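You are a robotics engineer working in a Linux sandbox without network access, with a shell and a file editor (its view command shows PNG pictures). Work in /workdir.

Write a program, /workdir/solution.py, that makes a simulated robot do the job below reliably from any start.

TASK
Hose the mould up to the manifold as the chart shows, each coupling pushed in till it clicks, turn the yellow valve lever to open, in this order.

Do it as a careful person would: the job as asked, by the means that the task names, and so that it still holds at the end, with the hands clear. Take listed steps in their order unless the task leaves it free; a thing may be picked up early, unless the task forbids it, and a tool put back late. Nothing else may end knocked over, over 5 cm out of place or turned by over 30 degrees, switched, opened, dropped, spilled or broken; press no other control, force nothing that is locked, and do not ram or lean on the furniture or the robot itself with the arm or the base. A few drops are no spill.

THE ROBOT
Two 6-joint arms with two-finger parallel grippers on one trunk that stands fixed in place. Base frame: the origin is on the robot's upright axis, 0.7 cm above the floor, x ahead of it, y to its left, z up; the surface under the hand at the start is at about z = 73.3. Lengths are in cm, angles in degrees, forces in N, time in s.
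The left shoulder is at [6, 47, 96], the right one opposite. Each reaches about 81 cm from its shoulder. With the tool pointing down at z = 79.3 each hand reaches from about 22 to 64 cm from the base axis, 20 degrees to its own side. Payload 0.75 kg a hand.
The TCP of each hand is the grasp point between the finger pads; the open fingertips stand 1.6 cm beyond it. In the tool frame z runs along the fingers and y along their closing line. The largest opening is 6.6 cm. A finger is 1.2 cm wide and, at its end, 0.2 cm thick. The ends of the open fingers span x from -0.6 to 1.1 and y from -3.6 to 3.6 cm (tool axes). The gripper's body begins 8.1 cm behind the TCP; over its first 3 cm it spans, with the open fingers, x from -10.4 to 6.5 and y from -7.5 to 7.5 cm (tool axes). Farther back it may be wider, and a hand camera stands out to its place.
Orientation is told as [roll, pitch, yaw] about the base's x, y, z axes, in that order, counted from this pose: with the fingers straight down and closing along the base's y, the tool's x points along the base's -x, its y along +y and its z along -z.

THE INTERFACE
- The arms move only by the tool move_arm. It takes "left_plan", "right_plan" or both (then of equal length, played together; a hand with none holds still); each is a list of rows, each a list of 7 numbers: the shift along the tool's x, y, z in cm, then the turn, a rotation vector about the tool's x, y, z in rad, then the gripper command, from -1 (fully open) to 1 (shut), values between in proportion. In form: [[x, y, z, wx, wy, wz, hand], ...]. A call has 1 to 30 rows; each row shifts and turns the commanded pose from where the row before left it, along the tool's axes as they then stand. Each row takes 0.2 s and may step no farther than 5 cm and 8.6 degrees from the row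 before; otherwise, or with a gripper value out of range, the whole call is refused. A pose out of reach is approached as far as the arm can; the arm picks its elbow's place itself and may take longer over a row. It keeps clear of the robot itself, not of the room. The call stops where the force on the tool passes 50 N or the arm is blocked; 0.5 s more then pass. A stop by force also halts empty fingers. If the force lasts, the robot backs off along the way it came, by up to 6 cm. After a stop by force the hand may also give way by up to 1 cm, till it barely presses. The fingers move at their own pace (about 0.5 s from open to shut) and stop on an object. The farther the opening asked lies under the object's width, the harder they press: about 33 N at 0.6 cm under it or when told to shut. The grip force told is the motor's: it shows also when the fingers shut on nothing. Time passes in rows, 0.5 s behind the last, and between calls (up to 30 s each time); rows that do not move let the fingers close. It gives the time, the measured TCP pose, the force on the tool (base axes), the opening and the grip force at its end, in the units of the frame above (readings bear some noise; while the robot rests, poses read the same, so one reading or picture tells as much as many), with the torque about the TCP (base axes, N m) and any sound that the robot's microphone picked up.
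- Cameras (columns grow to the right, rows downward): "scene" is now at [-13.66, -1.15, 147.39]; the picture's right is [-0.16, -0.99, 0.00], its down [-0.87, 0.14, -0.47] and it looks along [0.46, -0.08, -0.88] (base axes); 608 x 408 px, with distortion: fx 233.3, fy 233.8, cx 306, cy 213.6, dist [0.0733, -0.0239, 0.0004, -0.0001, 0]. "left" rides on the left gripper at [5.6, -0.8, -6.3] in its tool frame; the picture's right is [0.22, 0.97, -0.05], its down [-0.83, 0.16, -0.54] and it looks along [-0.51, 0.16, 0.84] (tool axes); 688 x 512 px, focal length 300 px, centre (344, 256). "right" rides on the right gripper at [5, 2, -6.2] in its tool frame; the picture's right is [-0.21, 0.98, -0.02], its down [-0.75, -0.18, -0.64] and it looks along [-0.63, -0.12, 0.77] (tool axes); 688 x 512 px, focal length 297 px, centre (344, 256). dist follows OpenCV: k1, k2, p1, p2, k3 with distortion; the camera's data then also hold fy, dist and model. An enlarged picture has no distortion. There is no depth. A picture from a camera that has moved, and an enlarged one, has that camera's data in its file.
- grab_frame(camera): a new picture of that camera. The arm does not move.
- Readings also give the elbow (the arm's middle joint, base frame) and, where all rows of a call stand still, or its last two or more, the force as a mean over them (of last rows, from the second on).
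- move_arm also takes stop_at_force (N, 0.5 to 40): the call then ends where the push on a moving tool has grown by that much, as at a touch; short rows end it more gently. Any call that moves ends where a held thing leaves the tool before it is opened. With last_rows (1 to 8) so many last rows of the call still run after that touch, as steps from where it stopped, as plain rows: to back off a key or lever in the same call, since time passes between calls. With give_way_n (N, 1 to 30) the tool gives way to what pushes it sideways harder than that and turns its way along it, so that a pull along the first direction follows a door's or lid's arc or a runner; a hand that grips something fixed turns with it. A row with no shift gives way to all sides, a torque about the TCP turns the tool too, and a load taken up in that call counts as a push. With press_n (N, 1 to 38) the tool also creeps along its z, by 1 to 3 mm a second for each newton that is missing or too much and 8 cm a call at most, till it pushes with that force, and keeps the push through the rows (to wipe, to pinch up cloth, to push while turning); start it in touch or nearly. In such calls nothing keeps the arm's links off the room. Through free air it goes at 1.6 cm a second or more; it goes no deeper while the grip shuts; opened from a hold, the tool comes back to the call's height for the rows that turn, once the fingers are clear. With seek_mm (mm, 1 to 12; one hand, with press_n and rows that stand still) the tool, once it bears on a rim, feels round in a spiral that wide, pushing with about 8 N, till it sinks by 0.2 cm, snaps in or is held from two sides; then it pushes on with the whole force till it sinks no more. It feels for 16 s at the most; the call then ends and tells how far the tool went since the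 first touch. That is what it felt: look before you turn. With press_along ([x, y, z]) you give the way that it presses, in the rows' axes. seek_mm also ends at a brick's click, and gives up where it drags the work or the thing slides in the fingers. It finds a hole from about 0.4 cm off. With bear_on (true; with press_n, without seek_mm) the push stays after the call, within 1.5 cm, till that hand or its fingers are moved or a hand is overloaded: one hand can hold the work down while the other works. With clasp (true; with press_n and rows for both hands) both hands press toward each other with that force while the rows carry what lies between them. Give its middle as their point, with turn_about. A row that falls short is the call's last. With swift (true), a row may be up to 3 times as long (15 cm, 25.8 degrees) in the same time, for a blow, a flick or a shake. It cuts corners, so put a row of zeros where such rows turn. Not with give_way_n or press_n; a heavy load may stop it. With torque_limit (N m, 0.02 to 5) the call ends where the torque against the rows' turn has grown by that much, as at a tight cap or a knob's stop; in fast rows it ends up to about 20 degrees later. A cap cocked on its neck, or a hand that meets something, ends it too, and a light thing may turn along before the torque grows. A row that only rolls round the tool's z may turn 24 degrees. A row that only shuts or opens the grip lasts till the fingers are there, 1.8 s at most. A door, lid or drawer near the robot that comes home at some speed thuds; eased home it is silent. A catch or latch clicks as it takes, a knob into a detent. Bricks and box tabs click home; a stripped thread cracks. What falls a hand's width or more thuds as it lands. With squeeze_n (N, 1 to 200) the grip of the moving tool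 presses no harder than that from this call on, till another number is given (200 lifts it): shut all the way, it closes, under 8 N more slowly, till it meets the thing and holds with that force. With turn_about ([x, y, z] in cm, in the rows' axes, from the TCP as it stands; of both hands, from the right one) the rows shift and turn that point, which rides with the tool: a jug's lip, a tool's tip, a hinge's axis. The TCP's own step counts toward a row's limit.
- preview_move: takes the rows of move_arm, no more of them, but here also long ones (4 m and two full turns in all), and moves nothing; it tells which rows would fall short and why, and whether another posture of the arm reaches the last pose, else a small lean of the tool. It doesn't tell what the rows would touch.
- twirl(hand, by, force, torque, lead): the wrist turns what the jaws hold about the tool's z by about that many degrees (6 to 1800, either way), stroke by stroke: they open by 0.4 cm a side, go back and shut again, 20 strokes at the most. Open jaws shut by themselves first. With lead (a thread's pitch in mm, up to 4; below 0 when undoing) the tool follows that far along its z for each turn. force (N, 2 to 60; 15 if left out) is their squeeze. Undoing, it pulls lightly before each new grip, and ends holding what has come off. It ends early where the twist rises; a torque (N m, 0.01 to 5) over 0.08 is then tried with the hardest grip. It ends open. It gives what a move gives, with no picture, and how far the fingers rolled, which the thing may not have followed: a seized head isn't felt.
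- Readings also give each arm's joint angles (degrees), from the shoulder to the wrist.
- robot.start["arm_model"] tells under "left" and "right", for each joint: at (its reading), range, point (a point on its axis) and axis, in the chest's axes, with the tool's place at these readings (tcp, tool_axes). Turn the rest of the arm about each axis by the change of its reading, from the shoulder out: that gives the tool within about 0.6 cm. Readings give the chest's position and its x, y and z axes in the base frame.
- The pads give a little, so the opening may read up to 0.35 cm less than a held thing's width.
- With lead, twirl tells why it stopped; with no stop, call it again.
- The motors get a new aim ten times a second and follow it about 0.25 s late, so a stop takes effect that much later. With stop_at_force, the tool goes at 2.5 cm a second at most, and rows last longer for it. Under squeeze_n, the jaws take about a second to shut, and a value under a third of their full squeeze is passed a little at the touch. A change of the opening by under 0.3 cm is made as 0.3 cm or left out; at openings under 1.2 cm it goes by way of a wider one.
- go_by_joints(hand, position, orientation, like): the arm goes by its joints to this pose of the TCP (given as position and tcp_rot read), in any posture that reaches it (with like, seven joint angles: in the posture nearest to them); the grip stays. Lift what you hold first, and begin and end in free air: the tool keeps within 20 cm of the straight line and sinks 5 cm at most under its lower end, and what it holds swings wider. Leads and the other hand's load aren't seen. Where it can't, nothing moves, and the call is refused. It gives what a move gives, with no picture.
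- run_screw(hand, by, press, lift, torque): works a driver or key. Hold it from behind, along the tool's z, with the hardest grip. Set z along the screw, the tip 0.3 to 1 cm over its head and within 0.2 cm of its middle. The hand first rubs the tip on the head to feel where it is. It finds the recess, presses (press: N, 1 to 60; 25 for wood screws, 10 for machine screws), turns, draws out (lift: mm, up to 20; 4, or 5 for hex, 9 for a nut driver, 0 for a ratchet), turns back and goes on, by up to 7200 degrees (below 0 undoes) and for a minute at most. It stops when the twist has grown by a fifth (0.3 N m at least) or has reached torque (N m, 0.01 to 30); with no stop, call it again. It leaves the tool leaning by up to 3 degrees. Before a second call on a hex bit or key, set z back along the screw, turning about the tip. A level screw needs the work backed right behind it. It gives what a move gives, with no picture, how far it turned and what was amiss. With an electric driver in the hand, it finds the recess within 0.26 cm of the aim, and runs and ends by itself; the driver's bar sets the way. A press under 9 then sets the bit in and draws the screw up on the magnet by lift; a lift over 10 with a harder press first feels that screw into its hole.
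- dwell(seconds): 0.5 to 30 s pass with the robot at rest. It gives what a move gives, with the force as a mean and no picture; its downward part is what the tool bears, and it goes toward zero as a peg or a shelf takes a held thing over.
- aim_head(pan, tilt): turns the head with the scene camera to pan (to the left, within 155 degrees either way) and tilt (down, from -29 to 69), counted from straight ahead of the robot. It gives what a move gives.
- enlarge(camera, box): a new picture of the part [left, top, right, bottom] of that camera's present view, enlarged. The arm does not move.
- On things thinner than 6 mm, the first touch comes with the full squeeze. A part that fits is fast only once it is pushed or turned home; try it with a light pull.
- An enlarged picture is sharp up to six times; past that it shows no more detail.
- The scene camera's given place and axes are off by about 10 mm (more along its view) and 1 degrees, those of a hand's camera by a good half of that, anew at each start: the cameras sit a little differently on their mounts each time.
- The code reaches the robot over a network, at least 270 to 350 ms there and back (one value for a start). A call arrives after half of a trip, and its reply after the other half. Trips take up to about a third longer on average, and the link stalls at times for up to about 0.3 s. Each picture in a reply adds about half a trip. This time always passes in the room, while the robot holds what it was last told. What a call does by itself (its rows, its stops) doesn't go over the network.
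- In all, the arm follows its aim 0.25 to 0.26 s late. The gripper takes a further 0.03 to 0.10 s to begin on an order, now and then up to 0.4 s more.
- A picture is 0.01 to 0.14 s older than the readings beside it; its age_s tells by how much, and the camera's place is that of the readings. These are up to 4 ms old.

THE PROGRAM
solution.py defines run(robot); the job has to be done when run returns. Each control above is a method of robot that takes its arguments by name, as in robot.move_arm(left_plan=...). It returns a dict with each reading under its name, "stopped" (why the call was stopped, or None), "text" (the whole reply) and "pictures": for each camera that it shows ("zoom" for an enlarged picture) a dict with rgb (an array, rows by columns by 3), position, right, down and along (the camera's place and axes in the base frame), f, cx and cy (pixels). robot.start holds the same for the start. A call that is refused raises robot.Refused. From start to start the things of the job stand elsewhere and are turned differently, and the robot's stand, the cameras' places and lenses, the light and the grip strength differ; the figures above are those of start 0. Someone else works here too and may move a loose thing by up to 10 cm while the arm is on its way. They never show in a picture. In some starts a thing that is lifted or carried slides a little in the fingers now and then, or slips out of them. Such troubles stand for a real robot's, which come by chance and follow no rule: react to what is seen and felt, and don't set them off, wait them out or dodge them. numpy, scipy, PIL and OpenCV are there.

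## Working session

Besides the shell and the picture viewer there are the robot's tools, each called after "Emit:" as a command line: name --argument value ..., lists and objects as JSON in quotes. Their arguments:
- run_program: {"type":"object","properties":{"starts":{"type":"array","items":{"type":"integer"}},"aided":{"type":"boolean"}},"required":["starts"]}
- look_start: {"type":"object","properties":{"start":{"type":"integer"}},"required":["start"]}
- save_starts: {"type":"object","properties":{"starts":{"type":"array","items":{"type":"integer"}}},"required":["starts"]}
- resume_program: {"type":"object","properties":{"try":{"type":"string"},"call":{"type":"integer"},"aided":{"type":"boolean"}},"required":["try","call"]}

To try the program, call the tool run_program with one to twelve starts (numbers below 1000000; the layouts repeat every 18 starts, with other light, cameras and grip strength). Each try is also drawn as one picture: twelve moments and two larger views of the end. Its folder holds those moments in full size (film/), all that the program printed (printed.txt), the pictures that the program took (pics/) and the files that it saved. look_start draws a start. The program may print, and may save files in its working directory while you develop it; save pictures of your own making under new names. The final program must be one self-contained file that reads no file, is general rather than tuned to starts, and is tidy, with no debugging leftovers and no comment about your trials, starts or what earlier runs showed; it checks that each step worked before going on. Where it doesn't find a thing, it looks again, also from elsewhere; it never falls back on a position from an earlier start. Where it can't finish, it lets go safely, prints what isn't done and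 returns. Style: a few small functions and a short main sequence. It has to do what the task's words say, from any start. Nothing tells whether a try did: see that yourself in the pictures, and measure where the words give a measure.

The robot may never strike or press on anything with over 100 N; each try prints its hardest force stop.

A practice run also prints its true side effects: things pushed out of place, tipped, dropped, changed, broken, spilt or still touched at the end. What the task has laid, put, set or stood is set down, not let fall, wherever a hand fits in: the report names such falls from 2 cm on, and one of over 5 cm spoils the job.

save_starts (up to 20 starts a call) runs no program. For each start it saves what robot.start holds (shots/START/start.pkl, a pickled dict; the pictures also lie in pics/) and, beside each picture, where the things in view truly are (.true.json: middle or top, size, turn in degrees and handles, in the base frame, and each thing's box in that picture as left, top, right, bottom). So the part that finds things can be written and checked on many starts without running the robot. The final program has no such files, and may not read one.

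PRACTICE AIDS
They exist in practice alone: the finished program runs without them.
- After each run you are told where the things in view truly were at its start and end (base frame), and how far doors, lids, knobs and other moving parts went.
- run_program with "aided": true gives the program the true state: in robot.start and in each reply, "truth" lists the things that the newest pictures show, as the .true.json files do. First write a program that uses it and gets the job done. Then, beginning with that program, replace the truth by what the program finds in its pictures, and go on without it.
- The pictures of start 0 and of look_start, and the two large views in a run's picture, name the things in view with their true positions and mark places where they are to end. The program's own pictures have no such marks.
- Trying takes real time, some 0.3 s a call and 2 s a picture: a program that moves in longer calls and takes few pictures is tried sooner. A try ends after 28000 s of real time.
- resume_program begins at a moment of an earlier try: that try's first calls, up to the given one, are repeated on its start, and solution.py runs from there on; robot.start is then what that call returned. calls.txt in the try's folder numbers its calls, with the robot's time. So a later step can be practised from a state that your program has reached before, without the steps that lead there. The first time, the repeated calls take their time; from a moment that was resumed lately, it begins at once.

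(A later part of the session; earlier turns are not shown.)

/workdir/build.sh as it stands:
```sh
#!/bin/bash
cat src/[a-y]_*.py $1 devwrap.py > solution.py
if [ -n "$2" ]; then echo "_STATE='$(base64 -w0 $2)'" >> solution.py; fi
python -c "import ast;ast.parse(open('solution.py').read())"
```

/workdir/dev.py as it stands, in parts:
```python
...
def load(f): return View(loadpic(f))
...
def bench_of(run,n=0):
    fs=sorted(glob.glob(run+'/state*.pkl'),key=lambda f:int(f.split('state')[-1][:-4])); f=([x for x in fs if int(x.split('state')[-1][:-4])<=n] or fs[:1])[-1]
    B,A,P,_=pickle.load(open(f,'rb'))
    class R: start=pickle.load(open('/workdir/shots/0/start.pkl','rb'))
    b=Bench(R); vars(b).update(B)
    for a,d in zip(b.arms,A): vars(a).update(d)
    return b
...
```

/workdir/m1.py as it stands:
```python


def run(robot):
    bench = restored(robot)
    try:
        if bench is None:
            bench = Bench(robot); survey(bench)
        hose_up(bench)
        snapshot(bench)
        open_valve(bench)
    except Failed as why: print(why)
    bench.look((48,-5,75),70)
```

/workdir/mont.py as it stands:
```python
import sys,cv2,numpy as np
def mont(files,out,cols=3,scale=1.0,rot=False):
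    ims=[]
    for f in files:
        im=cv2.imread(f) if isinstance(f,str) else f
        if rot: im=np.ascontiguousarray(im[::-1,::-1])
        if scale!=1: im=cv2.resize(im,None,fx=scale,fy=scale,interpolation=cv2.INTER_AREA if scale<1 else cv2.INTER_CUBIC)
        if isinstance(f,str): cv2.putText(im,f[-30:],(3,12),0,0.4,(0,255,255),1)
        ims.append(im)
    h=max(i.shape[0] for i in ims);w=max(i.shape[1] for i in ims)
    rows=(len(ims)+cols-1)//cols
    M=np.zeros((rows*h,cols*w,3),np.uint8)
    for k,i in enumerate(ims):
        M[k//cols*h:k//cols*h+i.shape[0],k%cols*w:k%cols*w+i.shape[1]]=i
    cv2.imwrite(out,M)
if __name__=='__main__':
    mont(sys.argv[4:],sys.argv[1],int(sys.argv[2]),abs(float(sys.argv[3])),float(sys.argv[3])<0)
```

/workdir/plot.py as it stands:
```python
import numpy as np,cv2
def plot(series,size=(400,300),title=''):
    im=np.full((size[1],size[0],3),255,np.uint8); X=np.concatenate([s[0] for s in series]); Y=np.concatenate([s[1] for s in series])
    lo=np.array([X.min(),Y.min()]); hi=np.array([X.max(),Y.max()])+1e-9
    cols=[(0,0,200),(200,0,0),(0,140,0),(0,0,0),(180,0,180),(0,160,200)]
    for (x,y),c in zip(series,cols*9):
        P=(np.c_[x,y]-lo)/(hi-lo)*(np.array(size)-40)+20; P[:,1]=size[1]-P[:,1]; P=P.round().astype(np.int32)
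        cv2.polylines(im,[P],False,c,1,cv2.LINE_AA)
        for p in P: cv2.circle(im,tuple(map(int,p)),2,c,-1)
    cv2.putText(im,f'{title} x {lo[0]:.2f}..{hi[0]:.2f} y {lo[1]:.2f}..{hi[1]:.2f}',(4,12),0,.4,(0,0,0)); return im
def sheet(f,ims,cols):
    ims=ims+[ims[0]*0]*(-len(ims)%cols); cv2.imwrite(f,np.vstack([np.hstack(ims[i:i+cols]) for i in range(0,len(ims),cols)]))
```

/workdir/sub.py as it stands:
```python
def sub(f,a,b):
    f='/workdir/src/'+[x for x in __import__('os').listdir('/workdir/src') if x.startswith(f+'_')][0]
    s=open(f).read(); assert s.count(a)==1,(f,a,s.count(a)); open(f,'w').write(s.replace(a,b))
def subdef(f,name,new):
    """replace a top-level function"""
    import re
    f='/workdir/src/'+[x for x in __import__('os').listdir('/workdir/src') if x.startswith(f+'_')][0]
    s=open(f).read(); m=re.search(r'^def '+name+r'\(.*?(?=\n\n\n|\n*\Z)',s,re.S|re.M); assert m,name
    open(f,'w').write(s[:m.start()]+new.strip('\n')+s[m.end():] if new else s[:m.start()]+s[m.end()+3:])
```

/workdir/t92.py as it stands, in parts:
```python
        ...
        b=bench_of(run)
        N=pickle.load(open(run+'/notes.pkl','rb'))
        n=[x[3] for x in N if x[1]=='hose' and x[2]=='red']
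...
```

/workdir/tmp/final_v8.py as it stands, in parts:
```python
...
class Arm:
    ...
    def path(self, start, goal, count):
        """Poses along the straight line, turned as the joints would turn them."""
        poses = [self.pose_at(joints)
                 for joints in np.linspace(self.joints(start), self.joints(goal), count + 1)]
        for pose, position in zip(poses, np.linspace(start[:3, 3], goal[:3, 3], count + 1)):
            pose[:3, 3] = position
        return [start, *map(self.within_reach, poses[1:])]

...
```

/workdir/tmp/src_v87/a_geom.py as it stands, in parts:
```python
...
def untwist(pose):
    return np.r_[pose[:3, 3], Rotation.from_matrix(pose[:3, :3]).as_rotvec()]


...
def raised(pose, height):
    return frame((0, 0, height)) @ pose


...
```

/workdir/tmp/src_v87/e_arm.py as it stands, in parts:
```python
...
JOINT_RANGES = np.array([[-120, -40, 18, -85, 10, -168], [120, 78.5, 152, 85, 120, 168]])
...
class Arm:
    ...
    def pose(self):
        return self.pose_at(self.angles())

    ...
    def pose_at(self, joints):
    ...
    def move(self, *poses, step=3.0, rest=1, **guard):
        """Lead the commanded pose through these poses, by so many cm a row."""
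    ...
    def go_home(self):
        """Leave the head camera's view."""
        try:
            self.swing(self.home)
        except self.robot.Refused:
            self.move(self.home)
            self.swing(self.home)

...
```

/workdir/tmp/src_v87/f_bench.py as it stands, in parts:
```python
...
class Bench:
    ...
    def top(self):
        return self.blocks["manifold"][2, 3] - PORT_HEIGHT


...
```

Emit:
run_program --starts '[366,367,368,369,370,371,372,373,374,375,376,377]'

```text
start 366: the program ran to its end; ended at 664 s after 364 calls; force stops 0; side effects: none; picture: runs/092_start366/film.png
truly, at the start (base frame, cm): black hose middle [30.2, 19.2, 74.6]; black coupling middle [39.9, 20.5, 74.9], turned -113.0 degrees; black coupling middle [40.8, 14.5, 74.9], turned -93.0 degrees; red hose middle [27.2, -6.5, 74.5]; red coupling middle [38.3, 6.2, 74.9], turned -80.0 degrees; red coupling middle [38.6, -18.5, 74.9], turned -96.0 degrees; blue hose middle [24.5, -28.8, 74.5]; blue coupling middle [36.2, -24.7, 74.9], turned -113.0 degrees; blue coupling middle [32.2, -41.0, 74.9], turned -121.0 degrees; yellow valve lever middle [51.8, 10.1, 84.0], turned to 0.0 degrees (shut 0.0, open 90.0); steel mould middle [62.2, -11.5, 79.3], turned -19.0 degrees
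truly, at the end (base frame, cm): black hose middle [56.9, -29.9, 78.1]; black coupling middle [56.7, -19.0, 79.6], turned -20.0 degrees; black coupling middle [62.1, -20.8, 79.6], turned -18.0 degrees; red hose middle [39.7, -5.1, 78.6]; red coupling middle [47.5, 11.9, 79.6], turned -89.0 degrees; red coupling middle [41.2, -27.4, 75.3], turned -96.0 degrees; blue hose middle [42.5, -9.7, 79.4]; blue coupling middle [51.4, -17.2, 79.6], turned 161.0 degrees; blue coupling middle [47.4, 5.5, 79.6], turned -88.0 degrees; yellow valve lever middle [51.8, 10.1, 84.0], turned to 0.0 degrees (shut 0.0, open 90.0)
truly, parts that move: yellow valve lever turns from 0 (shut) to 90 (open) degrees: 0 at the start, 0 to 0 on the way, 0 at the end
Port 4: the red hose is too short for the way the mould stands.
Port RETURN: the red coupling was not gripped.
Stopped: the valve has to stay shut while a port is empty. Not done: port 4, the valve.

start 367: the program ran to its end; ended at 794 s after 438 calls; force stops 0; side effects: none; picture: runs/092_start367/film.png
truly, at the start (base frame, cm): black hose middle [46.6, 13.5, 74.1]; black coupling middle [57.2, 16.6, 74.4], turned -103.0 degrees; black coupling middle [56.5, 7.3, 74.4], turned -97.0 degrees; red hose middle [27.1, -22.9, 74.0]; red coupling middle [32.0, -7.8, 74.4], turned -62.0 degrees; red coupling middle [42.3, -27.3, 74.4], turned -62.0 degrees; blue hose middle [25.0, -36.4, 74.2]; blue coupling middle [27.0, -23.3, 74.5], turned -43.0 degrees; blue coupling middle [39.2, -36.1, 74.4], turned -63.0 degrees; yellow valve lever middle [51.7, 0.0, 83.5], turned to 0.0 degrees (shut 0.0, open 90.0); steel mould middle [64.6, -20.8, 78.8], turned -52.0 degrees
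truly, at the end (base frame, cm): black hose middle [48.8, -30.8, 76.9]; black coupling middle [59.5, -28.5, 79.1], turned 130.0 degrees; black coupling middle [55.9, -24.0, 79.1], turned 127.0 degrees; red hose middle [50.1, -17.5, 79.7]; red coupling middle [47.3, 1.7, 79.2], turned -86.0 degrees; red coupling middle [62.8, -32.8, 79.2], turned -54.0 degrees; blue hose middle [40.7, -15.4, 77.4]; blue coupling middle [47.5, -4.6, 79.1], turned -87.0 degrees; blue coupling middle [52.5, -19.6, 79.1], turned -52.0 degrees; yellow valve lever middle [56.3, -4.3, 83.5], turned to 90.0 degrees (shut 0.0, open 90.0); red tape gun middle [37.7, 73.6, 76.4], turned 6.0 degrees
truly, parts that move: yellow valve lever turns from 0 (shut) to 90 (open) degrees: 0 at the start, 0 to 90 on the way, 90 at the end
Port 3: the right arm was stopped.
Port 3: the black coupling is not where it was seen.

start 368: the program ran to its end; ended at 594 s after 332 calls; force stops 0; side effects: none; picture: runs/092_start368/film.png
truly, at the start (base frame, cm): black hose middle [31.4, 28.9, 73.9]; black coupling middle [41.8, 36.4, 74.2], turned -73.0 degrees; black coupling middle [41.4, 22.7, 74.2], turned -96.0 degrees; red hose middle [28.5, -4.4, 73.8]; red coupling middle [35.8, 9.4, 74.2], turned -75.0 degrees; red coupling middle [41.9, -9.1, 74.2], turned -54.0 degrees; blue hose middle [36.2, -35.1, 73.8]; blue coupling middle [42.6, -24.7, 74.2], turned -74.0 degrees; blue coupling middle [50.0, -39.6, 74.2], turned -84.0 degrees; yellow valve lever middle [52.5, 13.2, 83.3], turned to 0.0 degrees (shut 0.0, open 90.0); steel mould middle [59.8, -13.0, 78.6], turned -145.0 degrees
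truly, at the end (base frame, cm): black hose middle [47.8, 1.9, 77.3]; black coupling middle [56.9, -4.2, 78.9], turned -144.0 degrees; black coupling middle [52.3, -7.4, 78.9], turned -143.0 degrees; red hose middle [37.6, 4.6, 76.0]; red coupling middle [48.0, 14.6, 78.9], turned -84.0 degrees; red coupling middle [47.7, -10.6, 78.9], turned -141.0 degrees; blue hose middle [37.5, -3.6, 75.4]; blue coupling middle [48.8, 8.2, 78.9], turned -83.0 degrees; blue coupling middle [40.6, -21.8, 74.2], turned -155.0 degrees; yellow valve lever middle [52.5, 13.2, 83.3], turned to 0.0 degrees (shut 0.0, open 90.0)
truly, parts that move: yellow valve lever turns from 0 (shut) to 90 (open) degrees: 0 at the start, 0 to 0 on the way, 0 at the end
Port 1: no hand can get at it.
Port 4: the coupling did not click in port 4.
Stopped: the valve has to stay shut while a port is empty. Not done: port 1, the valve.

start 369: the program ran to its end; ended at 602 s after 339 calls; force stops 0; side effects: none; picture: runs/092_start369/film.png
truly, at the start (base frame, cm): black hose middle [37.4, 15.6, 75.5]; black coupling middle [47.0, 19.7, 75.5], turned -92.0 degrees; black coupling middle [48.5, 12.0, 75.5], turned -87.0 degrees; red hose middle [27.2, 3.8, 75.1]; red coupling middle [43.2, 9.1, 75.5], turned -109.0 degrees; red coupling middle [30.7, -12.5, 75.5], turned -127.0 degrees; blue hose middle [34.1, -24.0, 75.1]; blue coupling middle [48.2, -21.5, 75.5], turned -113.0 degrees; blue coupling middle [35.7, -39.2, 75.5], turned -151.0 degrees; yellow valve lever middle [55.1, 0.8, 84.5], turned to 0.0 degrees (shut 0.0, open 90.0); steel mould middle [64.5, -23.1, 79.9], turned -80.0 degrees
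truly, at the end (base frame, cm): black hose middle [45.8, -26.4, 78.2]; black coupling middle [55.3, -21.9, 80.1], turned -81.0 degrees; black coupling middle [56.3, -27.5, 80.1], turned -79.0 degrees; red hose middle [47.1, -15.3, 80.3]; red coupling middle [51.0, 3.1, 80.2], turned -94.0 degrees; red coupling middle [57.2, -32.9, 80.2], turned -82.0 degrees; blue hose middle [42.2, -11.3, 78.0]; blue coupling middle [54.4, -16.4, 80.2], turned 100.0 degrees; blue coupling middle [50.2, -3.2, 80.2], turned -95.0 degrees; yellow valve lever middle [59.0, -4.1, 84.5], turned to 90.0 degrees (shut 0.0, open 90.0)
truly, parts that move: yellow valve lever turns from 0 (shut) to 90 (open) degrees: 0 at the start, 0 to 90 on the way, 90 at the end

start 370: the program ran to its end; ended at 427 s after 240 calls; force stops 0; side effects: none; picture: runs/092_start370/film.png
truly, at the start (base frame, cm): black hose middle [28.3, 9.8, 74.8]; black coupling middle [36.9, 20.9, 74.8], turned -60.0 degrees; black coupling middle [38.7, 0.5, 74.8], turned -108.0 degrees; red hose middle [33.2, -2.5, 74.4]; red coupling middle [42.0, 12.2, 74.8], turned -81.0 degrees; red coupling middle [44.0, -19.6, 74.8], turned -123.0 degrees; blue hose middle [36.6, -48.9, 74.4]; blue coupling middle [38.2, -35.4, 74.8], turned -36.0 degrees; blue coupling middle [50.0, -47.4, 74.8], turned -54.0 degrees; yellow valve lever middle [51.2, 5.5, 83.9], turned to 0.0 degrees (shut 0.0, open 90.0)
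truly, at the end (base frame, cm): black hose middle [52.0, -32.0, 78.0]; black coupling middle [56.3, -22.2, 79.5], turned -41.0 degrees; black coupling middle [60.7, -25.7, 79.5], turned -40.0 degrees; red hose middle [33.2, -5.1, 75.7]; red coupling middle [46.8, 7.3, 79.5], turned -89.0 degrees; red coupling middle [36.8, -25.0, 74.8], turned -145.0 degrees; blue hose middle [41.1, -12.0, 78.2]; blue coupling middle [47.1, 0.8, 79.5], turned -87.0 degrees; blue coupling middle [52.1, -18.5, 79.5], turned -41.0 degrees; yellow valve lever middle [51.2, 5.5, 83.9], turned to 0.0 degrees (shut 0.0, open 90.0); red tape gun middle [37.2, 79.1, 76.8], turned 6.0 degrees
truly, parts that move: yellow valve lever turns from 0 (shut) to 90 (open) degrees: 0 at the start, 0 to 0 on the way, 0 at the end
Port 4: the red hose is too short for the way the mould stands.
Stopped: the valve has to stay shut while a port is empty. Not done: port 4, the valve.

start 371: the program ran to its end; ended at 598 s after 318 calls; force stops 0; side effects: none; picture: runs/092_start371/film.png
truly, at the start (base frame, cm): black hose middle [30.5, 22.6, 73.9]; black coupling middle [40.2, 18.3, 74.2], turned -141.0 degrees; black coupling middle [35.8, 12.7, 74.2], turned -127.0 degrees; red hose middle [29.0, 0.2, 73.8]; red coupling middle [40.5, 3.9, 74.2], turned -129.0 degrees; red coupling middle [39.3, -9.5, 74.2], turned -86.0 degrees; blue hose middle [30.3, -22.3, 73.9]; blue coupling middle [41.5, -22.4, 74.2], turned -133.0 degrees; blue coupling middle [36.8, -34.3, 74.2], turned -127.0 degrees; yellow valve lever middle [54.2, 12.1, 83.3], turned to 0.0 degrees (shut 0.0, open 90.0); steel mould middle [59.5, -13.5, 78.6], turned -47.0 degrees
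truly, at the end (base frame, cm): black hose middle [45.6, -26.6, 77.5]; black coupling middle [51.1, -17.5, 79.0], turned -47.0 degrees; black coupling middle [55.0, -21.6, 78.9], turned -46.0 degrees; red hose middle [37.0, 3.7, 76.1]; red coupling middle [38.4, -16.7, 74.6], turned 0.0 degrees; red coupling middle [49.9, 13.9, 78.9], turned -89.0 degrees; blue hose middle [40.2, -4.8, 76.7]; blue coupling middle [47.2, -13.4, 78.9], turned 134.0 degrees; blue coupling middle [49.9, 7.5, 78.9], turned 92.0 degrees; yellow valve lever middle [54.2, 12.1, 83.3], turned to 0.0 degrees (shut 0.0, open 90.0)
truly, parts that move: yellow valve lever turns from 0 (shut) to 90 (open) degrees: 0 at the start, 0 to 0 on the way, 0 at the end
Port 4: the red hose is too short for the way the mould stands.
Stopped: the valve has to stay shut while a port is empty. Not done: port 4, the valve.

start 372: the program ran to its end; ended at 750 s after 397 calls; force stops 0; side effects: none; picture: runs/092_start372/film.png
truly, at the start (base frame, cm): black hose middle [41.9, 17.7, 75.4]; black coupling middle [50.4, 20.2, 75.8], turned -106.0 degrees; black coupling middle [53.4, 17.5, 75.8], turned -72.0 degrees; red hose middle [27.3, -9.8, 75.4]; red coupling middle [39.2, 2.9, 75.8], turned -82.0 degrees; red coupling middle [37.6, -22.5, 75.8], turned -97.0 degrees; blue hose middle [31.5, -22.9, 75.7]; blue coupling middle [41.5, -15.9, 75.8], turned -88.0 degrees; blue coupling middle [42.7, -26.5, 75.8], turned -73.0 degrees; yellow valve lever middle [54.0, 3.2, 84.8], turned to 0.0 degrees (shut 0.0, open 90.0); steel mould middle [56.9, -23.5, 80.2], turned -115.0 degrees
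truly, at the end (base frame, cm): black hose middle [39.4, -15.7, 78.7]; black coupling middle [50.1, -17.3, 80.4], turned -115.0 degrees; black coupling middle [47.7, -22.4, 80.4], turned -115.0 degrees; red hose middle [38.3, -8.9, 80.2]; red coupling middle [50.0, 5.6, 80.5], turned -96.0 degrees; red coupling middle [45.4, -27.5, 80.5], turned -115.0 degrees; blue hose middle [41.5, -5.3, 79.1]; blue coupling middle [52.4, -12.2, 80.4], turned -118.0 degrees; blue coupling middle [49.1, -0.8, 80.5], turned -96.0 degrees; yellow valve lever middle [57.9, -1.8, 84.8], turned to 90.0 degrees (shut 0.0, open 90.0)
truly, parts that move: yellow valve lever turns from 0 (shut) to 90 (open) degrees: 0 at the start, 0 to 90 on the way, 90 at the end
Port 4: the right arm was stopped.

start 373: the program ran to its end; ended at 419 s after 233 calls; force stops 0; side effects: none; picture: runs/092_start373/film.png
truly, at the start (base frame, cm): black hose middle [30.4, 10.5, 74.3]; black coupling middle [40.0, 17.4, 74.7], turned -77.0 degrees; black coupling middle [41.3, 7.5, 74.7], turned -79.0 degrees; red hose middle [25.6, -14.0, 74.3]; red coupling middle [37.5, -6.9, 74.7], turned -114.0 degrees; red coupling middle [35.8, -26.7, 74.7], turned -101.0 degrees; blue hose middle [25.1, -39.5, 74.3]; blue coupling middle [38.6, -36.4, 74.7], turned -102.0 degrees; blue coupling middle [32.4, -45.9, 74.7], turned -83.0 degrees; yellow valve lever middle [50.2, -0.1, 83.7], turned to 0.0 degrees (shut 0.0, open 90.0); steel mould middle [51.8, -23.7, 79.1], turned -63.0 degrees
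truly, at the end (base frame, cm): black hose middle [34.7, -32.4, 78.0]; black coupling middle [42.6, -25.2, 79.4], turned -64.0 degrees; black coupling middle [45.2, -30.2, 79.3], turned -62.0 degrees; red hose middle [31.5, -8.0, 75.7]; red coupling middle [46.0, 1.9, 79.3], turned -91.0 degrees; red coupling middle [35.7, -26.4, 74.7], turned -136.0 degrees; blue hose middle [31.9, 0.4, 79.5]; blue coupling middle [23.2, -6.3, 74.7], turned -25.0 degrees; blue coupling middle [45.7, -4.5, 79.4], turned -91.0 degrees; yellow valve lever middle [50.2, -0.1, 83.7], turned to 0.0 degrees (shut 0.0, open 90.0); red tape gun middle [39.5, 74.1, 76.7], turned 4.0 degrees; steel mould middle [51.8, -23.7, 79.1], turned -63.0 degrees
truly, parts that move: yellow valve lever turns from 0 (shut) to 90 (open) degrees: 0 at the start, 0 to 0 on the way, 0 at the end
Port 1: the right arm was stopped.
Stopped: the right hand is caught. Not done: port 1, port 4, the valve.

start 374: the program ran to its end; ended at 664 s after 364 calls; force stops 0; side effects: none; picture: runs/092_start374/film.png
truly, at the start (base frame, cm): black hose middle [24.3, 26.4, 74.4]; black coupling middle [37.6, 24.9, 74.7], turned -112.0 degrees; black coupling middle [27.9, 16.6, 74.7], turned -121.0 degrees; red hose middle [29.9, 0.2, 74.3]; red coupling middle [38.8, 15.6, 74.7], turned -58.0 degrees; red coupling middle [41.4, -6.0, 74.7], turned -56.0 degrees; blue hose middle [27.9, -35.2, 74.4]; blue coupling middle [38.4, -34.7, 74.7], turned -132.0 degrees; blue coupling middle [36.7, -44.7, 74.7], turned -108.0 degrees; yellow valve lever middle [49.3, 8.0, 83.8], turned to 0.0 degrees (shut 0.0, open 90.0); steel mould middle [55.0, -17.0, 79.1], turned -103.0 degrees
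truly, at the end (base frame, cm): black hose middle [36.5, -12.8, 77.3]; black coupling middle [47.0, -12.3, 79.4], turned -104.0 degrees; black coupling middle [45.7, -17.8, 79.4], turned -103.0 degrees; red hose middle [35.7, -5.8, 78.5]; red coupling middle [45.0, 10.1, 79.4], turned -92.0 degrees; red coupling middle [44.5, -23.2, 79.4], turned -103.0 degrees; blue hose middle [36.2, -1.5, 76.9]; blue coupling middle [44.9, 3.7, 79.4], turned -91.0 degrees; blue coupling middle [48.3, -6.9, 79.4], turned -102.0 degrees; yellow valve lever middle [53.7, 3.4, 83.8], turned to 90.0 degrees (shut 0.0, open 90.0)
truly, parts that move: yellow valve lever turns from 0 (shut) to 90 (open) degrees: 0 at the start, 0 to 90 on the way, 90 at the end

start 375: the program ran to its end; ended at 544 s after 292 calls; force stops 0; side effects: none; picture: runs/092_start375/film.png
truly, at the start (base frame, cm): black hose middle [38.3, 29.2, 73.7]; black coupling middle [45.1, 39.0, 74.1], turned -57.0 degrees; black coupling middle [49.3, 30.0, 74.1], turned -56.0 degrees; red hose middle [26.0, 6.6, 73.7]; red coupling middle [39.0, 14.1, 74.1], turned -108.0 degrees; red coupling middle [35.3, -4.7, 74.1], turned -91.0 degrees; blue hose middle [31.1, -24.8, 73.7]; blue coupling middle [35.1, -12.4, 74.1], turned -59.0 degrees; blue coupling middle [45.8, -28.0, 74.1], turned -77.0 degrees; yellow valve lever middle [52.7, 14.9, 83.2], turned to 0.0 degrees (shut 0.0, open 90.0); steel mould middle [60.9, -9.7, 78.5], turned -32.0 degrees
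truly, at the end (base frame, cm): black hose middle [50.6, -25.9, 77.2]; black coupling middle [53.8, -15.6, 78.8], turned -33.0 degrees; black coupling middle [58.5, -18.7, 78.8], turned -32.0 degrees; red hose middle [31.3, 10.8, 76.1]; red coupling middle [32.8, -5.7, 74.1], turned 42.0 degrees; red coupling middle [48.6, 17.1, 78.8], turned -95.0 degrees; blue hose middle [40.8, -3.2, 77.5]; blue coupling middle [48.0, 10.7, 78.8], turned -92.0 degrees; blue coupling middle [49.1, -12.6, 78.8], turned -33.0 degrees; yellow valve lever middle [52.7, 14.9, 83.2], turned to 0.0 degrees (shut 0.0, open 90.0)
truly, parts that move: yellow valve lever turns from 0 (shut) to 90 (open) degrees: 0 at the start, 0 to 0 on the way, 0 at the end
Port 4: the red hose is too short for the way the mould stands.
Stopped: the valve has to stay shut while a port is empty. Not done: port 4, the valve.

start 376: the program ran to its end; ended at 701 s after 371 calls; force stops 0; side effects: none; picture: runs/092_start376/film.png
truly, at the start (base frame, cm): black hose middle [27.8, 9.9, 75.0]; black coupling middle [38.1, 16.3, 75.3], turned -80.0 degrees; black coupling middle [38.0, 7.1, 75.3], turned -74.0 degrees; red hose middle [31.1, -14.2, 74.9]; red coupling middle [39.3, -0.7, 75.3], turned -75.0 degrees; red coupling middle [44.9, -22.0, 75.3], turned -75.0 degrees; blue hose middle [31.3, -39.3, 75.0]; blue coupling middle [36.0, -27.6, 75.3], turned -53.0 degrees; blue coupling middle [40.8, -35.3, 75.3], turned -25.0 degrees; yellow valve lever middle [49.9, 4.7, 84.4], turned to 0.0 degrees (shut 0.0, open 90.0)
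truly, at the end (base frame, cm): black hose middle [39.9, -15.1, 78.2]; black coupling middle [50.5, -15.0, 80.0], turned -106.0 degrees; black coupling middle [49.0, -20.5, 80.0], turned -104.0 degrees; red hose middle [36.9, -9.3, 78.5]; red coupling middle [45.5, 6.2, 80.0], turned -85.0 degrees; red coupling middle [47.6, -25.9, 80.0], turned -105.0 degrees; blue hose middle [38.9, -6.2, 77.5]; blue coupling middle [46.0, -0.2, 80.0], turned -85.0 degrees; blue coupling middle [52.0, -9.7, 80.0], turned -104.0 degrees; yellow valve lever middle [54.8, 0.6, 84.4], turned to 90.0 degrees (shut 0.0, open 90.0); red tape gun middle [31.5, 77.3, 77.3], turned 10.0 degrees
truly, parts that move: yellow valve lever turns from 0 (shut) to 90 (open) degrees: 0 at the start, 0 to 90 on the way, 90 at the end

start 377: the program ran to its end; ended at 682 s after 379 calls; force stops 0; side effects: none; picture: runs/092_start377/film.png
truly, at the start (base frame, cm): black hose middle [24.7, 20.9, 75.0]; black coupling middle [36.2, 21.1, 75.3], turned -110.0 degrees; black coupling middle [33.3, 17.5, 75.3], turned -79.0 degrees; red hose middle [34.0, -14.0, 74.9]; red coupling middle [39.4, 2.6, 75.3], turned -54.0 degrees; red coupling middle [47.8, -19.2, 75.3], turned -55.0 degrees; blue hose middle [33.1, -40.1, 75.0]; blue coupling middle [41.1, -32.3, 75.3], turned -77.0 degrees; blue coupling middle [44.3, -38.5, 75.3], turned -51.0 degrees; yellow valve lever middle [50.5, 8.9, 84.4], turned to 0.0 degrees (shut 0.0, open 90.0); steel mould middle [61.3, -13.2, 79.7], turned -118.0 degrees
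truly, at the end (base frame, cm): black hose middle [44.3, -5.0, 77.4]; black coupling middle [54.8, -6.5, 80.0], turned -118.0 degrees; black coupling middle [52.1, -11.6, 80.0], turned -117.0 degrees; red hose middle [37.8, -1.2, 77.6]; red coupling middle [46.3, 11.2, 80.0], turned -96.0 degrees; red coupling middle [49.5, -16.5, 80.0], turned -117.0 degrees; blue hose middle [42.1, 0.6, 77.9]; blue coupling middle [45.7, 4.9, 80.0], turned -95.0 degrees; blue coupling middle [57.3, -1.7, 80.0], turned -115.0 degrees; yellow valve lever middle [54.5, 4.0, 84.4], turned to 90.0 degrees (shut 0.0, open 90.0)
truly, parts that move: yellow valve lever turns from 0 (shut) to 90 (open) degrees: 0 at the start, 0 to 90 on the way, 90 at the end
```

```bash
cd /workdir && tail -45 runs/092_start373/calls.txt | cut -c1-220; ls runs/092_start373/pics | tail -12; cat t53.py t76.py
```

```text
189 332.8 s move_arm
190 333.1 s enlarge
191 334.8 s move_arm
192 337.5 s move_arm
193 337.8 s enlarge
194 339.4 s move_arm
195 342.5 s move_arm
196 344.1 s move_arm
197 345.8 s move_arm
198 347.6 s move_arm
199 349.2 s move_arm
200 350.9 s move_arm
201 353.6 s move_arm
202 354.8 s move_arm
203 357.0 s move_arm
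204 359.1 s move_arm
205 361.8 s go_by_joints
206 362.1 s enlarge
207 362.7 s enlarge
208 363.4 s enlarge
209 364.2 s enlarge
210 370.5 s move_arm
211 373.6 s move_arm
212 376.2 s move_arm
213 377.5 s move_arm
214 379.1 s move_arm
215 385.1 s move_arm
216 386.3 s move_arm
217 388.3 s move_arm
218 390.8 s move_arm
219 394.0 s go_by_joints
220 394.3 s enlarge
221 394.9 s enlarge
222 395.6 s enlarge
223 396.5 s enlarge
224 402.5 s move_arm
225 404.5 s move_arm
226 406.6 s move_arm
227 407.8 s move_arm
228 409.9 s move_arm
229 411.9 s move_arm
230 413.9 s move_arm
231 415.8 s move_arm
232 417.6 s move_arm
233 419.3 s move_arm
242_zoom.json
242_zoom.png
243_zoom.json
243_zoom.png
256_zoom.json
256_zoom.png
257_zoom.json
257_zoom.png
258_zoom.json
258_zoom.png
259_zoom.json
259_zoom.png
# t53.py folder cols scale n... : the program's own pictures by file number
import sys,glob,cv2,json,numpy as np
from plot import sheet
run=glob.glob(f'/workdir/runs/{int(sys.argv[1].split(".")[0]):03d}_start{sys.argv[1].split(".")[1]}')[0]
F={int(f.split('/')[-1][:3]):f for f in glob.glob(run+'/pics/*.png')}
if len(sys.argv)==2:
    print(' '.join(f"{n}{'H' if json.load(open(F[n][:-3]+'json'))['position'][2]>130 else 'h'}" for n in sorted(F))); sys.exit()
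s=float(sys.argv[3]); ims=[]
for n in map(int,sys.argv[4:]):
    n=max(k for k in F if k<=n); im=cv2.imread(F[n])
    if json.load(open(F[n][:-3]+'json'))['position'][2]<130: im=im[::-1,::-1]
    im=cv2.resize((255*(im/255)**.8).astype(np.uint8),(int(688*s),int(688*s*im.shape[0]/im.shape[1])),interpolation=cv2.INTER_AREA)
    cv2.putText(im,str(n),(3,14),0,.5,(0,255,255),1); ims.append(im)
h=max(i.shape[0] for i in ims); sheet('tmp/m.png',[np.pad(i,((0,h-i.shape[0]),(0,0),(0,0))) for i in ims],int(sys.argv[2]))
from dev import *
run=runpath(sys.argv[1])
for l in pickle.load(open(run+'/log.pkl','rb')):
    r=l[3]
    if l[1]=='call' and int(sys.argv[2])<=r['n']<=int(sys.argv[3]):
        s=l[2].get('hand') or list(l[2])[0][:-5]
        print(r['n'],l[0][:4],s[0],r[s+'_position'],np.round(r[s+'_wrist_force']).astype(int),np.delete(np.round(r[s+'_joint angles']).astype(int),2),r[s+'_opening'],*[x[:170] for x in r['text'].split('\n') if 'reach' in x or 'stopped' in x])
```

View /workdir/runs/092_start373/film.png

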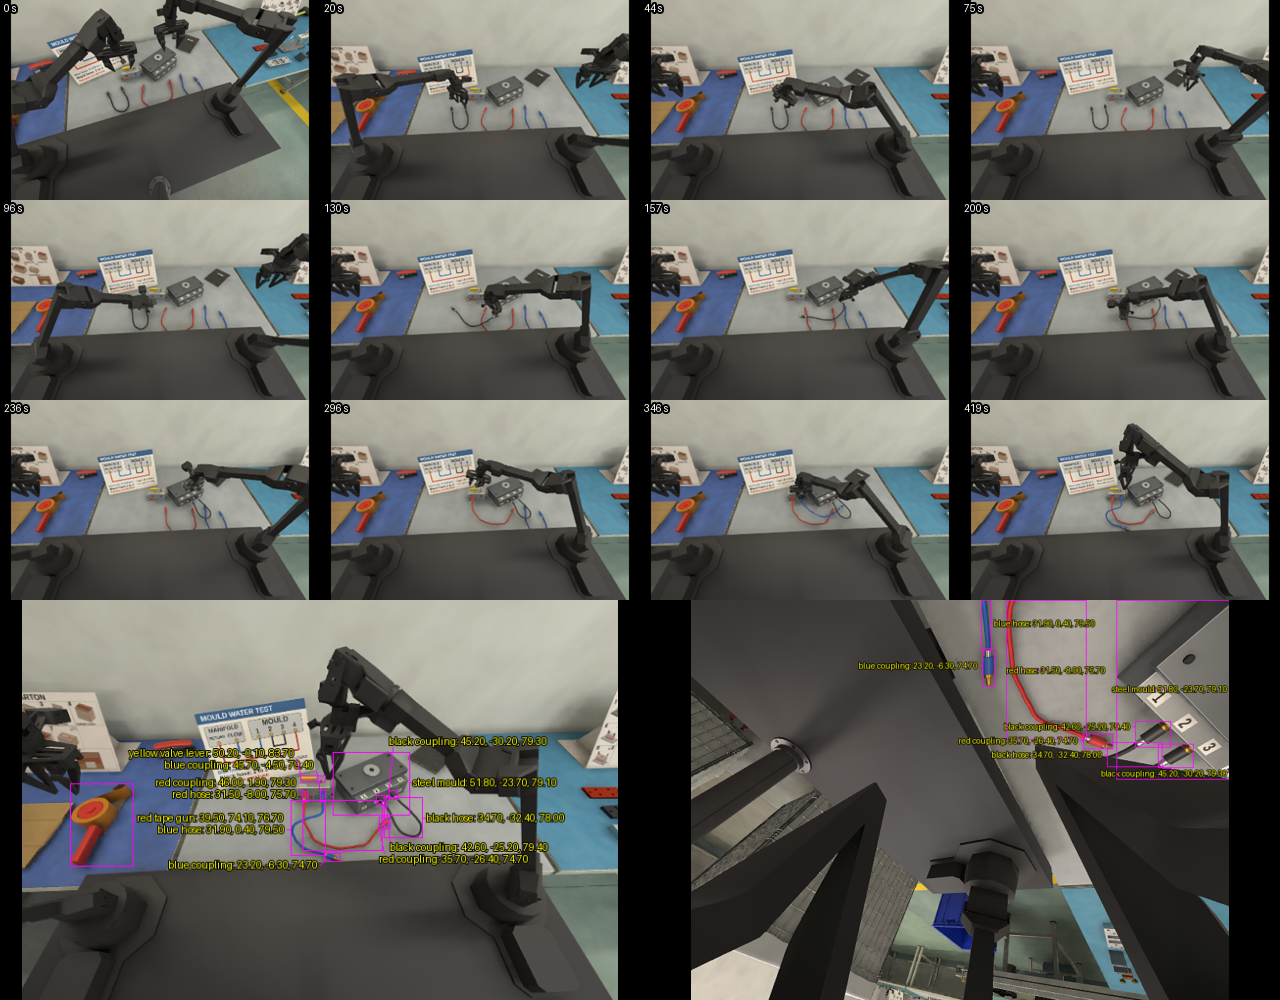

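```bash
cd /workdir && cat > solution.py <<'E'
def run(robot):
    r=robot.start
    print({k:v for k,v in r.items() if k.startswith('right') or 'reach' in k or k=='stopped'})
    print(r.get('arm_model',{}).get('right',{}).get('range'))
E
```

```text
(no output)
```

Emit:
resume_program --try "092_start373" --call 225

```text
start 373: the program ran to its end; ended at 405 s after 0 calls; force stops 0; side effects: none; picture: runs/093_start373/film.png
truly, at the start (base frame, cm): black hose middle [30.4, 10.5, 74.3]; black coupling middle [40.0, 17.4, 74.7], turned -77.0 degrees; black coupling middle [41.3, 7.5, 74.7], turned -79.0 degrees; red hose middle [25.6, -14.0, 74.3]; red coupling middle [37.5, -6.9, 74.7], turned -114.0 degrees; red coupling middle [35.8, -26.7, 74.7], turned -101.0 degrees; blue hose middle [25.1, -39.5, 74.3]; blue coupling middle [38.6, -36.4, 74.7], turned -102.0 degrees; blue coupling middle [32.4, -45.9, 74.7], turned -83.0 degrees; yellow valve lever middle [50.2, -0.1, 83.7], turned to 0.0 degrees (shut 0.0, open 90.0); steel mould middle [51.8, -23.7, 79.1], turned -63.0 degrees
truly, at the end (base frame, cm): black hose middle [34.7, -32.4, 78.0]; black coupling middle [42.6, -25.2, 79.4], turned -64.0 degrees; black coupling middle [45.2, -30.2, 79.3], turned -62.0 degrees; red hose middle [31.5, -8.0, 75.7]; red coupling middle [46.0, 1.9, 79.3], turned -91.0 degrees; red coupling middle [35.7, -26.4, 74.7], turned -136.0 degrees; blue hose middle [31.9, 0.4, 79.5]; blue coupling middle [23.2, -6.3, 74.7], turned -25.0 degrees; yellow valve lever middle [50.2, -0.1, 83.7], turned to 0.0 degrees (shut 0.0, open 90.0); steel mould middle [51.8, -23.7, 79.1], turned -63.0 degrees; red tape gun middle [39.5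, 74.1, 76.7], turned 4.0 degrees
truly, parts that move: yellow valve lever turns from 0 (shut) to 90 (open) degrees: 0 at the start, 0 to 0 on the way, 0 at the end
{'stopped': None, 'right_position': [27.89, -3.22, 95.9], 'right_tcp_rot': [-13.4, -16.5, -112.1], 'right_wrist_force': [-8.2, -12.5, -5.4], 'right_torque': [0.22, -0.28, -0.03], 'right_opening': 4.98, 'right_grasp_force': 0.0, 'right_joint angles': [59.0, 43.5, 0.0, 44.7, 11.5, 109.7, 175.2], 'right_elbow': [18.8, -25.59, 113.59], 'right hand out of reach, approached as far as the arm can': 'row 6 (row 6: joint 6 at its end (1 is at the shoulder); short by 0.8 cm and 1.0 degrees)', "right joints allow a turn about the tool's z of": [0.0, -350.0]}
[[-175.0, 175.0], [-104.0, 70.0], [0.0, 0.0], [2.0, 178.0], [-175.0, 175.0], [-105.0, 126.0], [-175.0, 175.0]]
```

Emit:
resume_program --try "092_start373" --call 228

```text
start 373: the program ran to its end; ended at 410 s after 0 calls; force stops 0; side effects: none; picture: runs/094_start373/film.png
truly, at the start (base frame, cm): black hose middle [30.4, 10.5, 74.3]; black coupling middle [40.0, 17.4, 74.7], turned -77.0 degrees; black coupling middle [41.3, 7.5, 74.7], turned -79.0 degrees; red hose middle [25.6, -14.0, 74.3]; red coupling middle [37.5, -6.9, 74.7], turned -114.0 degrees; red coupling middle [35.8, -26.7, 74.7], turned -101.0 degrees; blue hose middle [25.1, -39.5, 74.3]; blue coupling middle [38.6, -36.4, 74.7], turned -102.0 degrees; blue coupling middle [32.4, -45.9, 74.7], turned -83.0 degrees; yellow valve lever middle [50.2, -0.1, 83.7], turned to 0.0 degrees (shut 0.0, open 90.0); steel mould middle [51.8, -23.7, 79.1], turned -63.0 degrees
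truly, at the end (base frame, cm): black hose middle [34.7, -32.4, 78.0]; black coupling middle [42.6, -25.2, 79.4], turned -64.0 degrees; black coupling middle [45.2, -30.2, 79.3], turned -62.0 degrees; red hose middle [31.5, -8.0, 75.7]; red coupling middle [46.0, 1.9, 79.3], turned -91.0 degrees; red coupling middle [35.7, -26.4, 74.7], turned -136.0 degrees; blue hose middle [31.9, 0.4, 79.5]; blue coupling middle [23.2, -6.3, 74.7], turned -25.0 degrees; yellow valve lever middle [50.2, -0.1, 83.7], turned to 0.0 degrees (shut 0.0, open 90.0); steel mould middle [51.8, -23.7, 79.1], turned -63.0 degrees; red tape gun middle [39.5, 74.1, 76.7], turned 4.0 degrees
truly, parts that move: yellow valve lever turns from 0 (shut) to 90 (open) degrees: 0 at the start, 0 to 0 on the way, 0 at the end
{'stopped': None, 'right_position': [28.12, -3.46, 100.7], 'right_tcp_rot': [-12.4, -12.0, -112.2], 'right_wrist_force': [-11.6, -18.2, -7.3], 'right_torque': [0.23, -0.26, -0.04], 'right_opening': 6.58, 'right_grasp_force': 0.0, 'right_joint angles': [58.8, 39.5, 0.0, 42.0, 11.3, 111.8, 175.3], 'right_elbow': [18.3, -26.69, 115.39], 'right hand out of reach, approached as far as the arm can': 'row 6 (row 6: joint 6 at its end (1 is at the shoulder); short by 0.8 cm and 0.0 degrees)', "right joints allow a turn about the tool's z of": [0.0, -350.0]}
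[[-175.0, 175.0], [-104.0, 70.0], [0.0, 0.0], [2.0, 178.0], [-175.0, 175.0], [-105.0, 126.0], [-175.0, 175.0]]
```

```bash
cd /workdir && cp tmp/final_v8.py solution.py && cat > t93.py <<'E'
from dev import *
import re
for run in sorted(glob.glob('/workdir/runs/0[5-9]*')):
    if not os.path.exists(run+'/notes.pkl'): continue
    N=pickle.load(open(run+'/notes.pkl','rb'))
    o=[]
    for i,n in enumerate(N):
        if n[1]=='STOP' and n[2][0] is None: o.append(f"{n[0]}:{N[i-1][1]}:"+re.sub(r'\(1 is at the shoulder\)|rows? [\d, -]+:?|the arm|take that pose from this posture|short by|degrees','',n[2][1])[:60])
    if o: print(run[14:],int(run.split('start')[1])%18,o[:3])
E
python t93.py | cut -c1-260 | tail -30
```

```text
051_start53 17 ["312:FAILED:(  can't ;  0.0 cm and 4.0 )"]
056_start197 17 ["364:FAILED:(  can't ;  0.0 cm and 4.0 )"]
058_start215 17 ["335:FAILED:(  can't ;  0.0 cm and 4.0 )"]
059_start248 14 ["267:FAILED:(  can't ;  0.0 cm and 4.0 )"]
074_start141 15 ["47:SNAP:(  can't ;  2.9 cm and 1.0 )"]
091_start552 12 ["501:FAILED:(  can't ;  0.0 cm and 3.0 )"]
```

```bash
cd /workdir && cat > tmp/ed.py <<'E'
from sub import sub
sub('h','''def withdraw(bench, arm):
''','''def aloft(bench, arm, pose):
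    """That pose raised clear of the work, with no further turn of the arm's last joint."""
    joints = arm.joints(raised(pose, max(0, bench.top() + 22 - pose[2, 3])))
    return arm.pose_at(np.r_[joints[:5], arm.joints(pose)[5]])


def withdraw(bench, arm):
''')
sub('h','''            arm.move(raised(clear, max(0, bench.top() + 22 - clear[2, 3])), step=2, rest=0)
            return arm.go_home()
''','''            arm.move(aloft(bench, arm, clear), step=2, rest=0)
        with suppress(Stopped):
            if arm.pose()[2, 3] > bench.top() + 18 and not arm.reply["stopped"]:
                return arm.go_home()
''')
sub('h','''    arm.move(raised(pose, max(0, bench.top() + 20 - pose[2, 3])), pose, rest=2)
''','''    arm.move(aloft(bench, arm, pose), pose, rest=2)
''')
E
PYTHONPATH=. python tmp/ed.py && cat > t94.py <<'E'
from dev import *
# height reached before each go home; how far aloft turns the hand
H=[];D=[]
for run in sorted(glob.glob('/workdir/runs/091*')):
    L=[l for l in pickle.load(open(run+'/log.pkl','rb')) if l[1]=='call']; b=bench_of(run)
    for k,(a,c) in enumerate(zip(L,L[1:])):
        if c[0]=='go_by_joints' and c[3]['n']>55:
            s=c[2]['hand']; arm=b.arms[s=='right']; arm.reply=a[3]; H.append(arm.pose()[2,3]-b.top())
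            arm.reply=L[k-1][3]; p=arm.pose(); D.append(np.degrees(norm(untwist(inv(p)@aloft(b,arm,p))[3:])))
print(len(H),np.percentile(H,[0,5,50,100]),np.percentile(D,[50,90,100]))
E
python t94.py; ./build.sh m1.py
```

```text
139 [18.65 18.87 19.72 21.16] [ 4.69 15.28 25.13]
```

```bash
cd /workdir && cat > tmp/ed.py <<'E'
from sub import sub
sub('h','''    """That pose raised clear of the work, with no further turn of the arm's last joint."""
    joints = arm.joints(raised(pose, max(0, bench.top() + 22 - pose[2, 3])))
    return arm.pose_at(np.r_[joints[:5], arm.joints(pose)[5]])
''','''    """That pose raised clear of the work, and turned back where the last joint would run out."""
    high = raised(pose, max(0, bench.top() + 22 - pose[2, 3]))
    *joints, last = np.unwrap([arm.joints(pose), arm.joints(high)], axis=0)[1]
    return arm.pose_at([*joints, np.clip(last, *np.radians(JOINT_RANGES[:, 5]))])
''')
sub('h','bench.top() + 18 and not','bench.top() + 16 and not')
E
PYTHONPATH=. python tmp/ed.py && python t94.py; ./build.sh m1.py
```

```text
139 [18.65 18.87 19.72 21.16] [0. 0. 0.]
```

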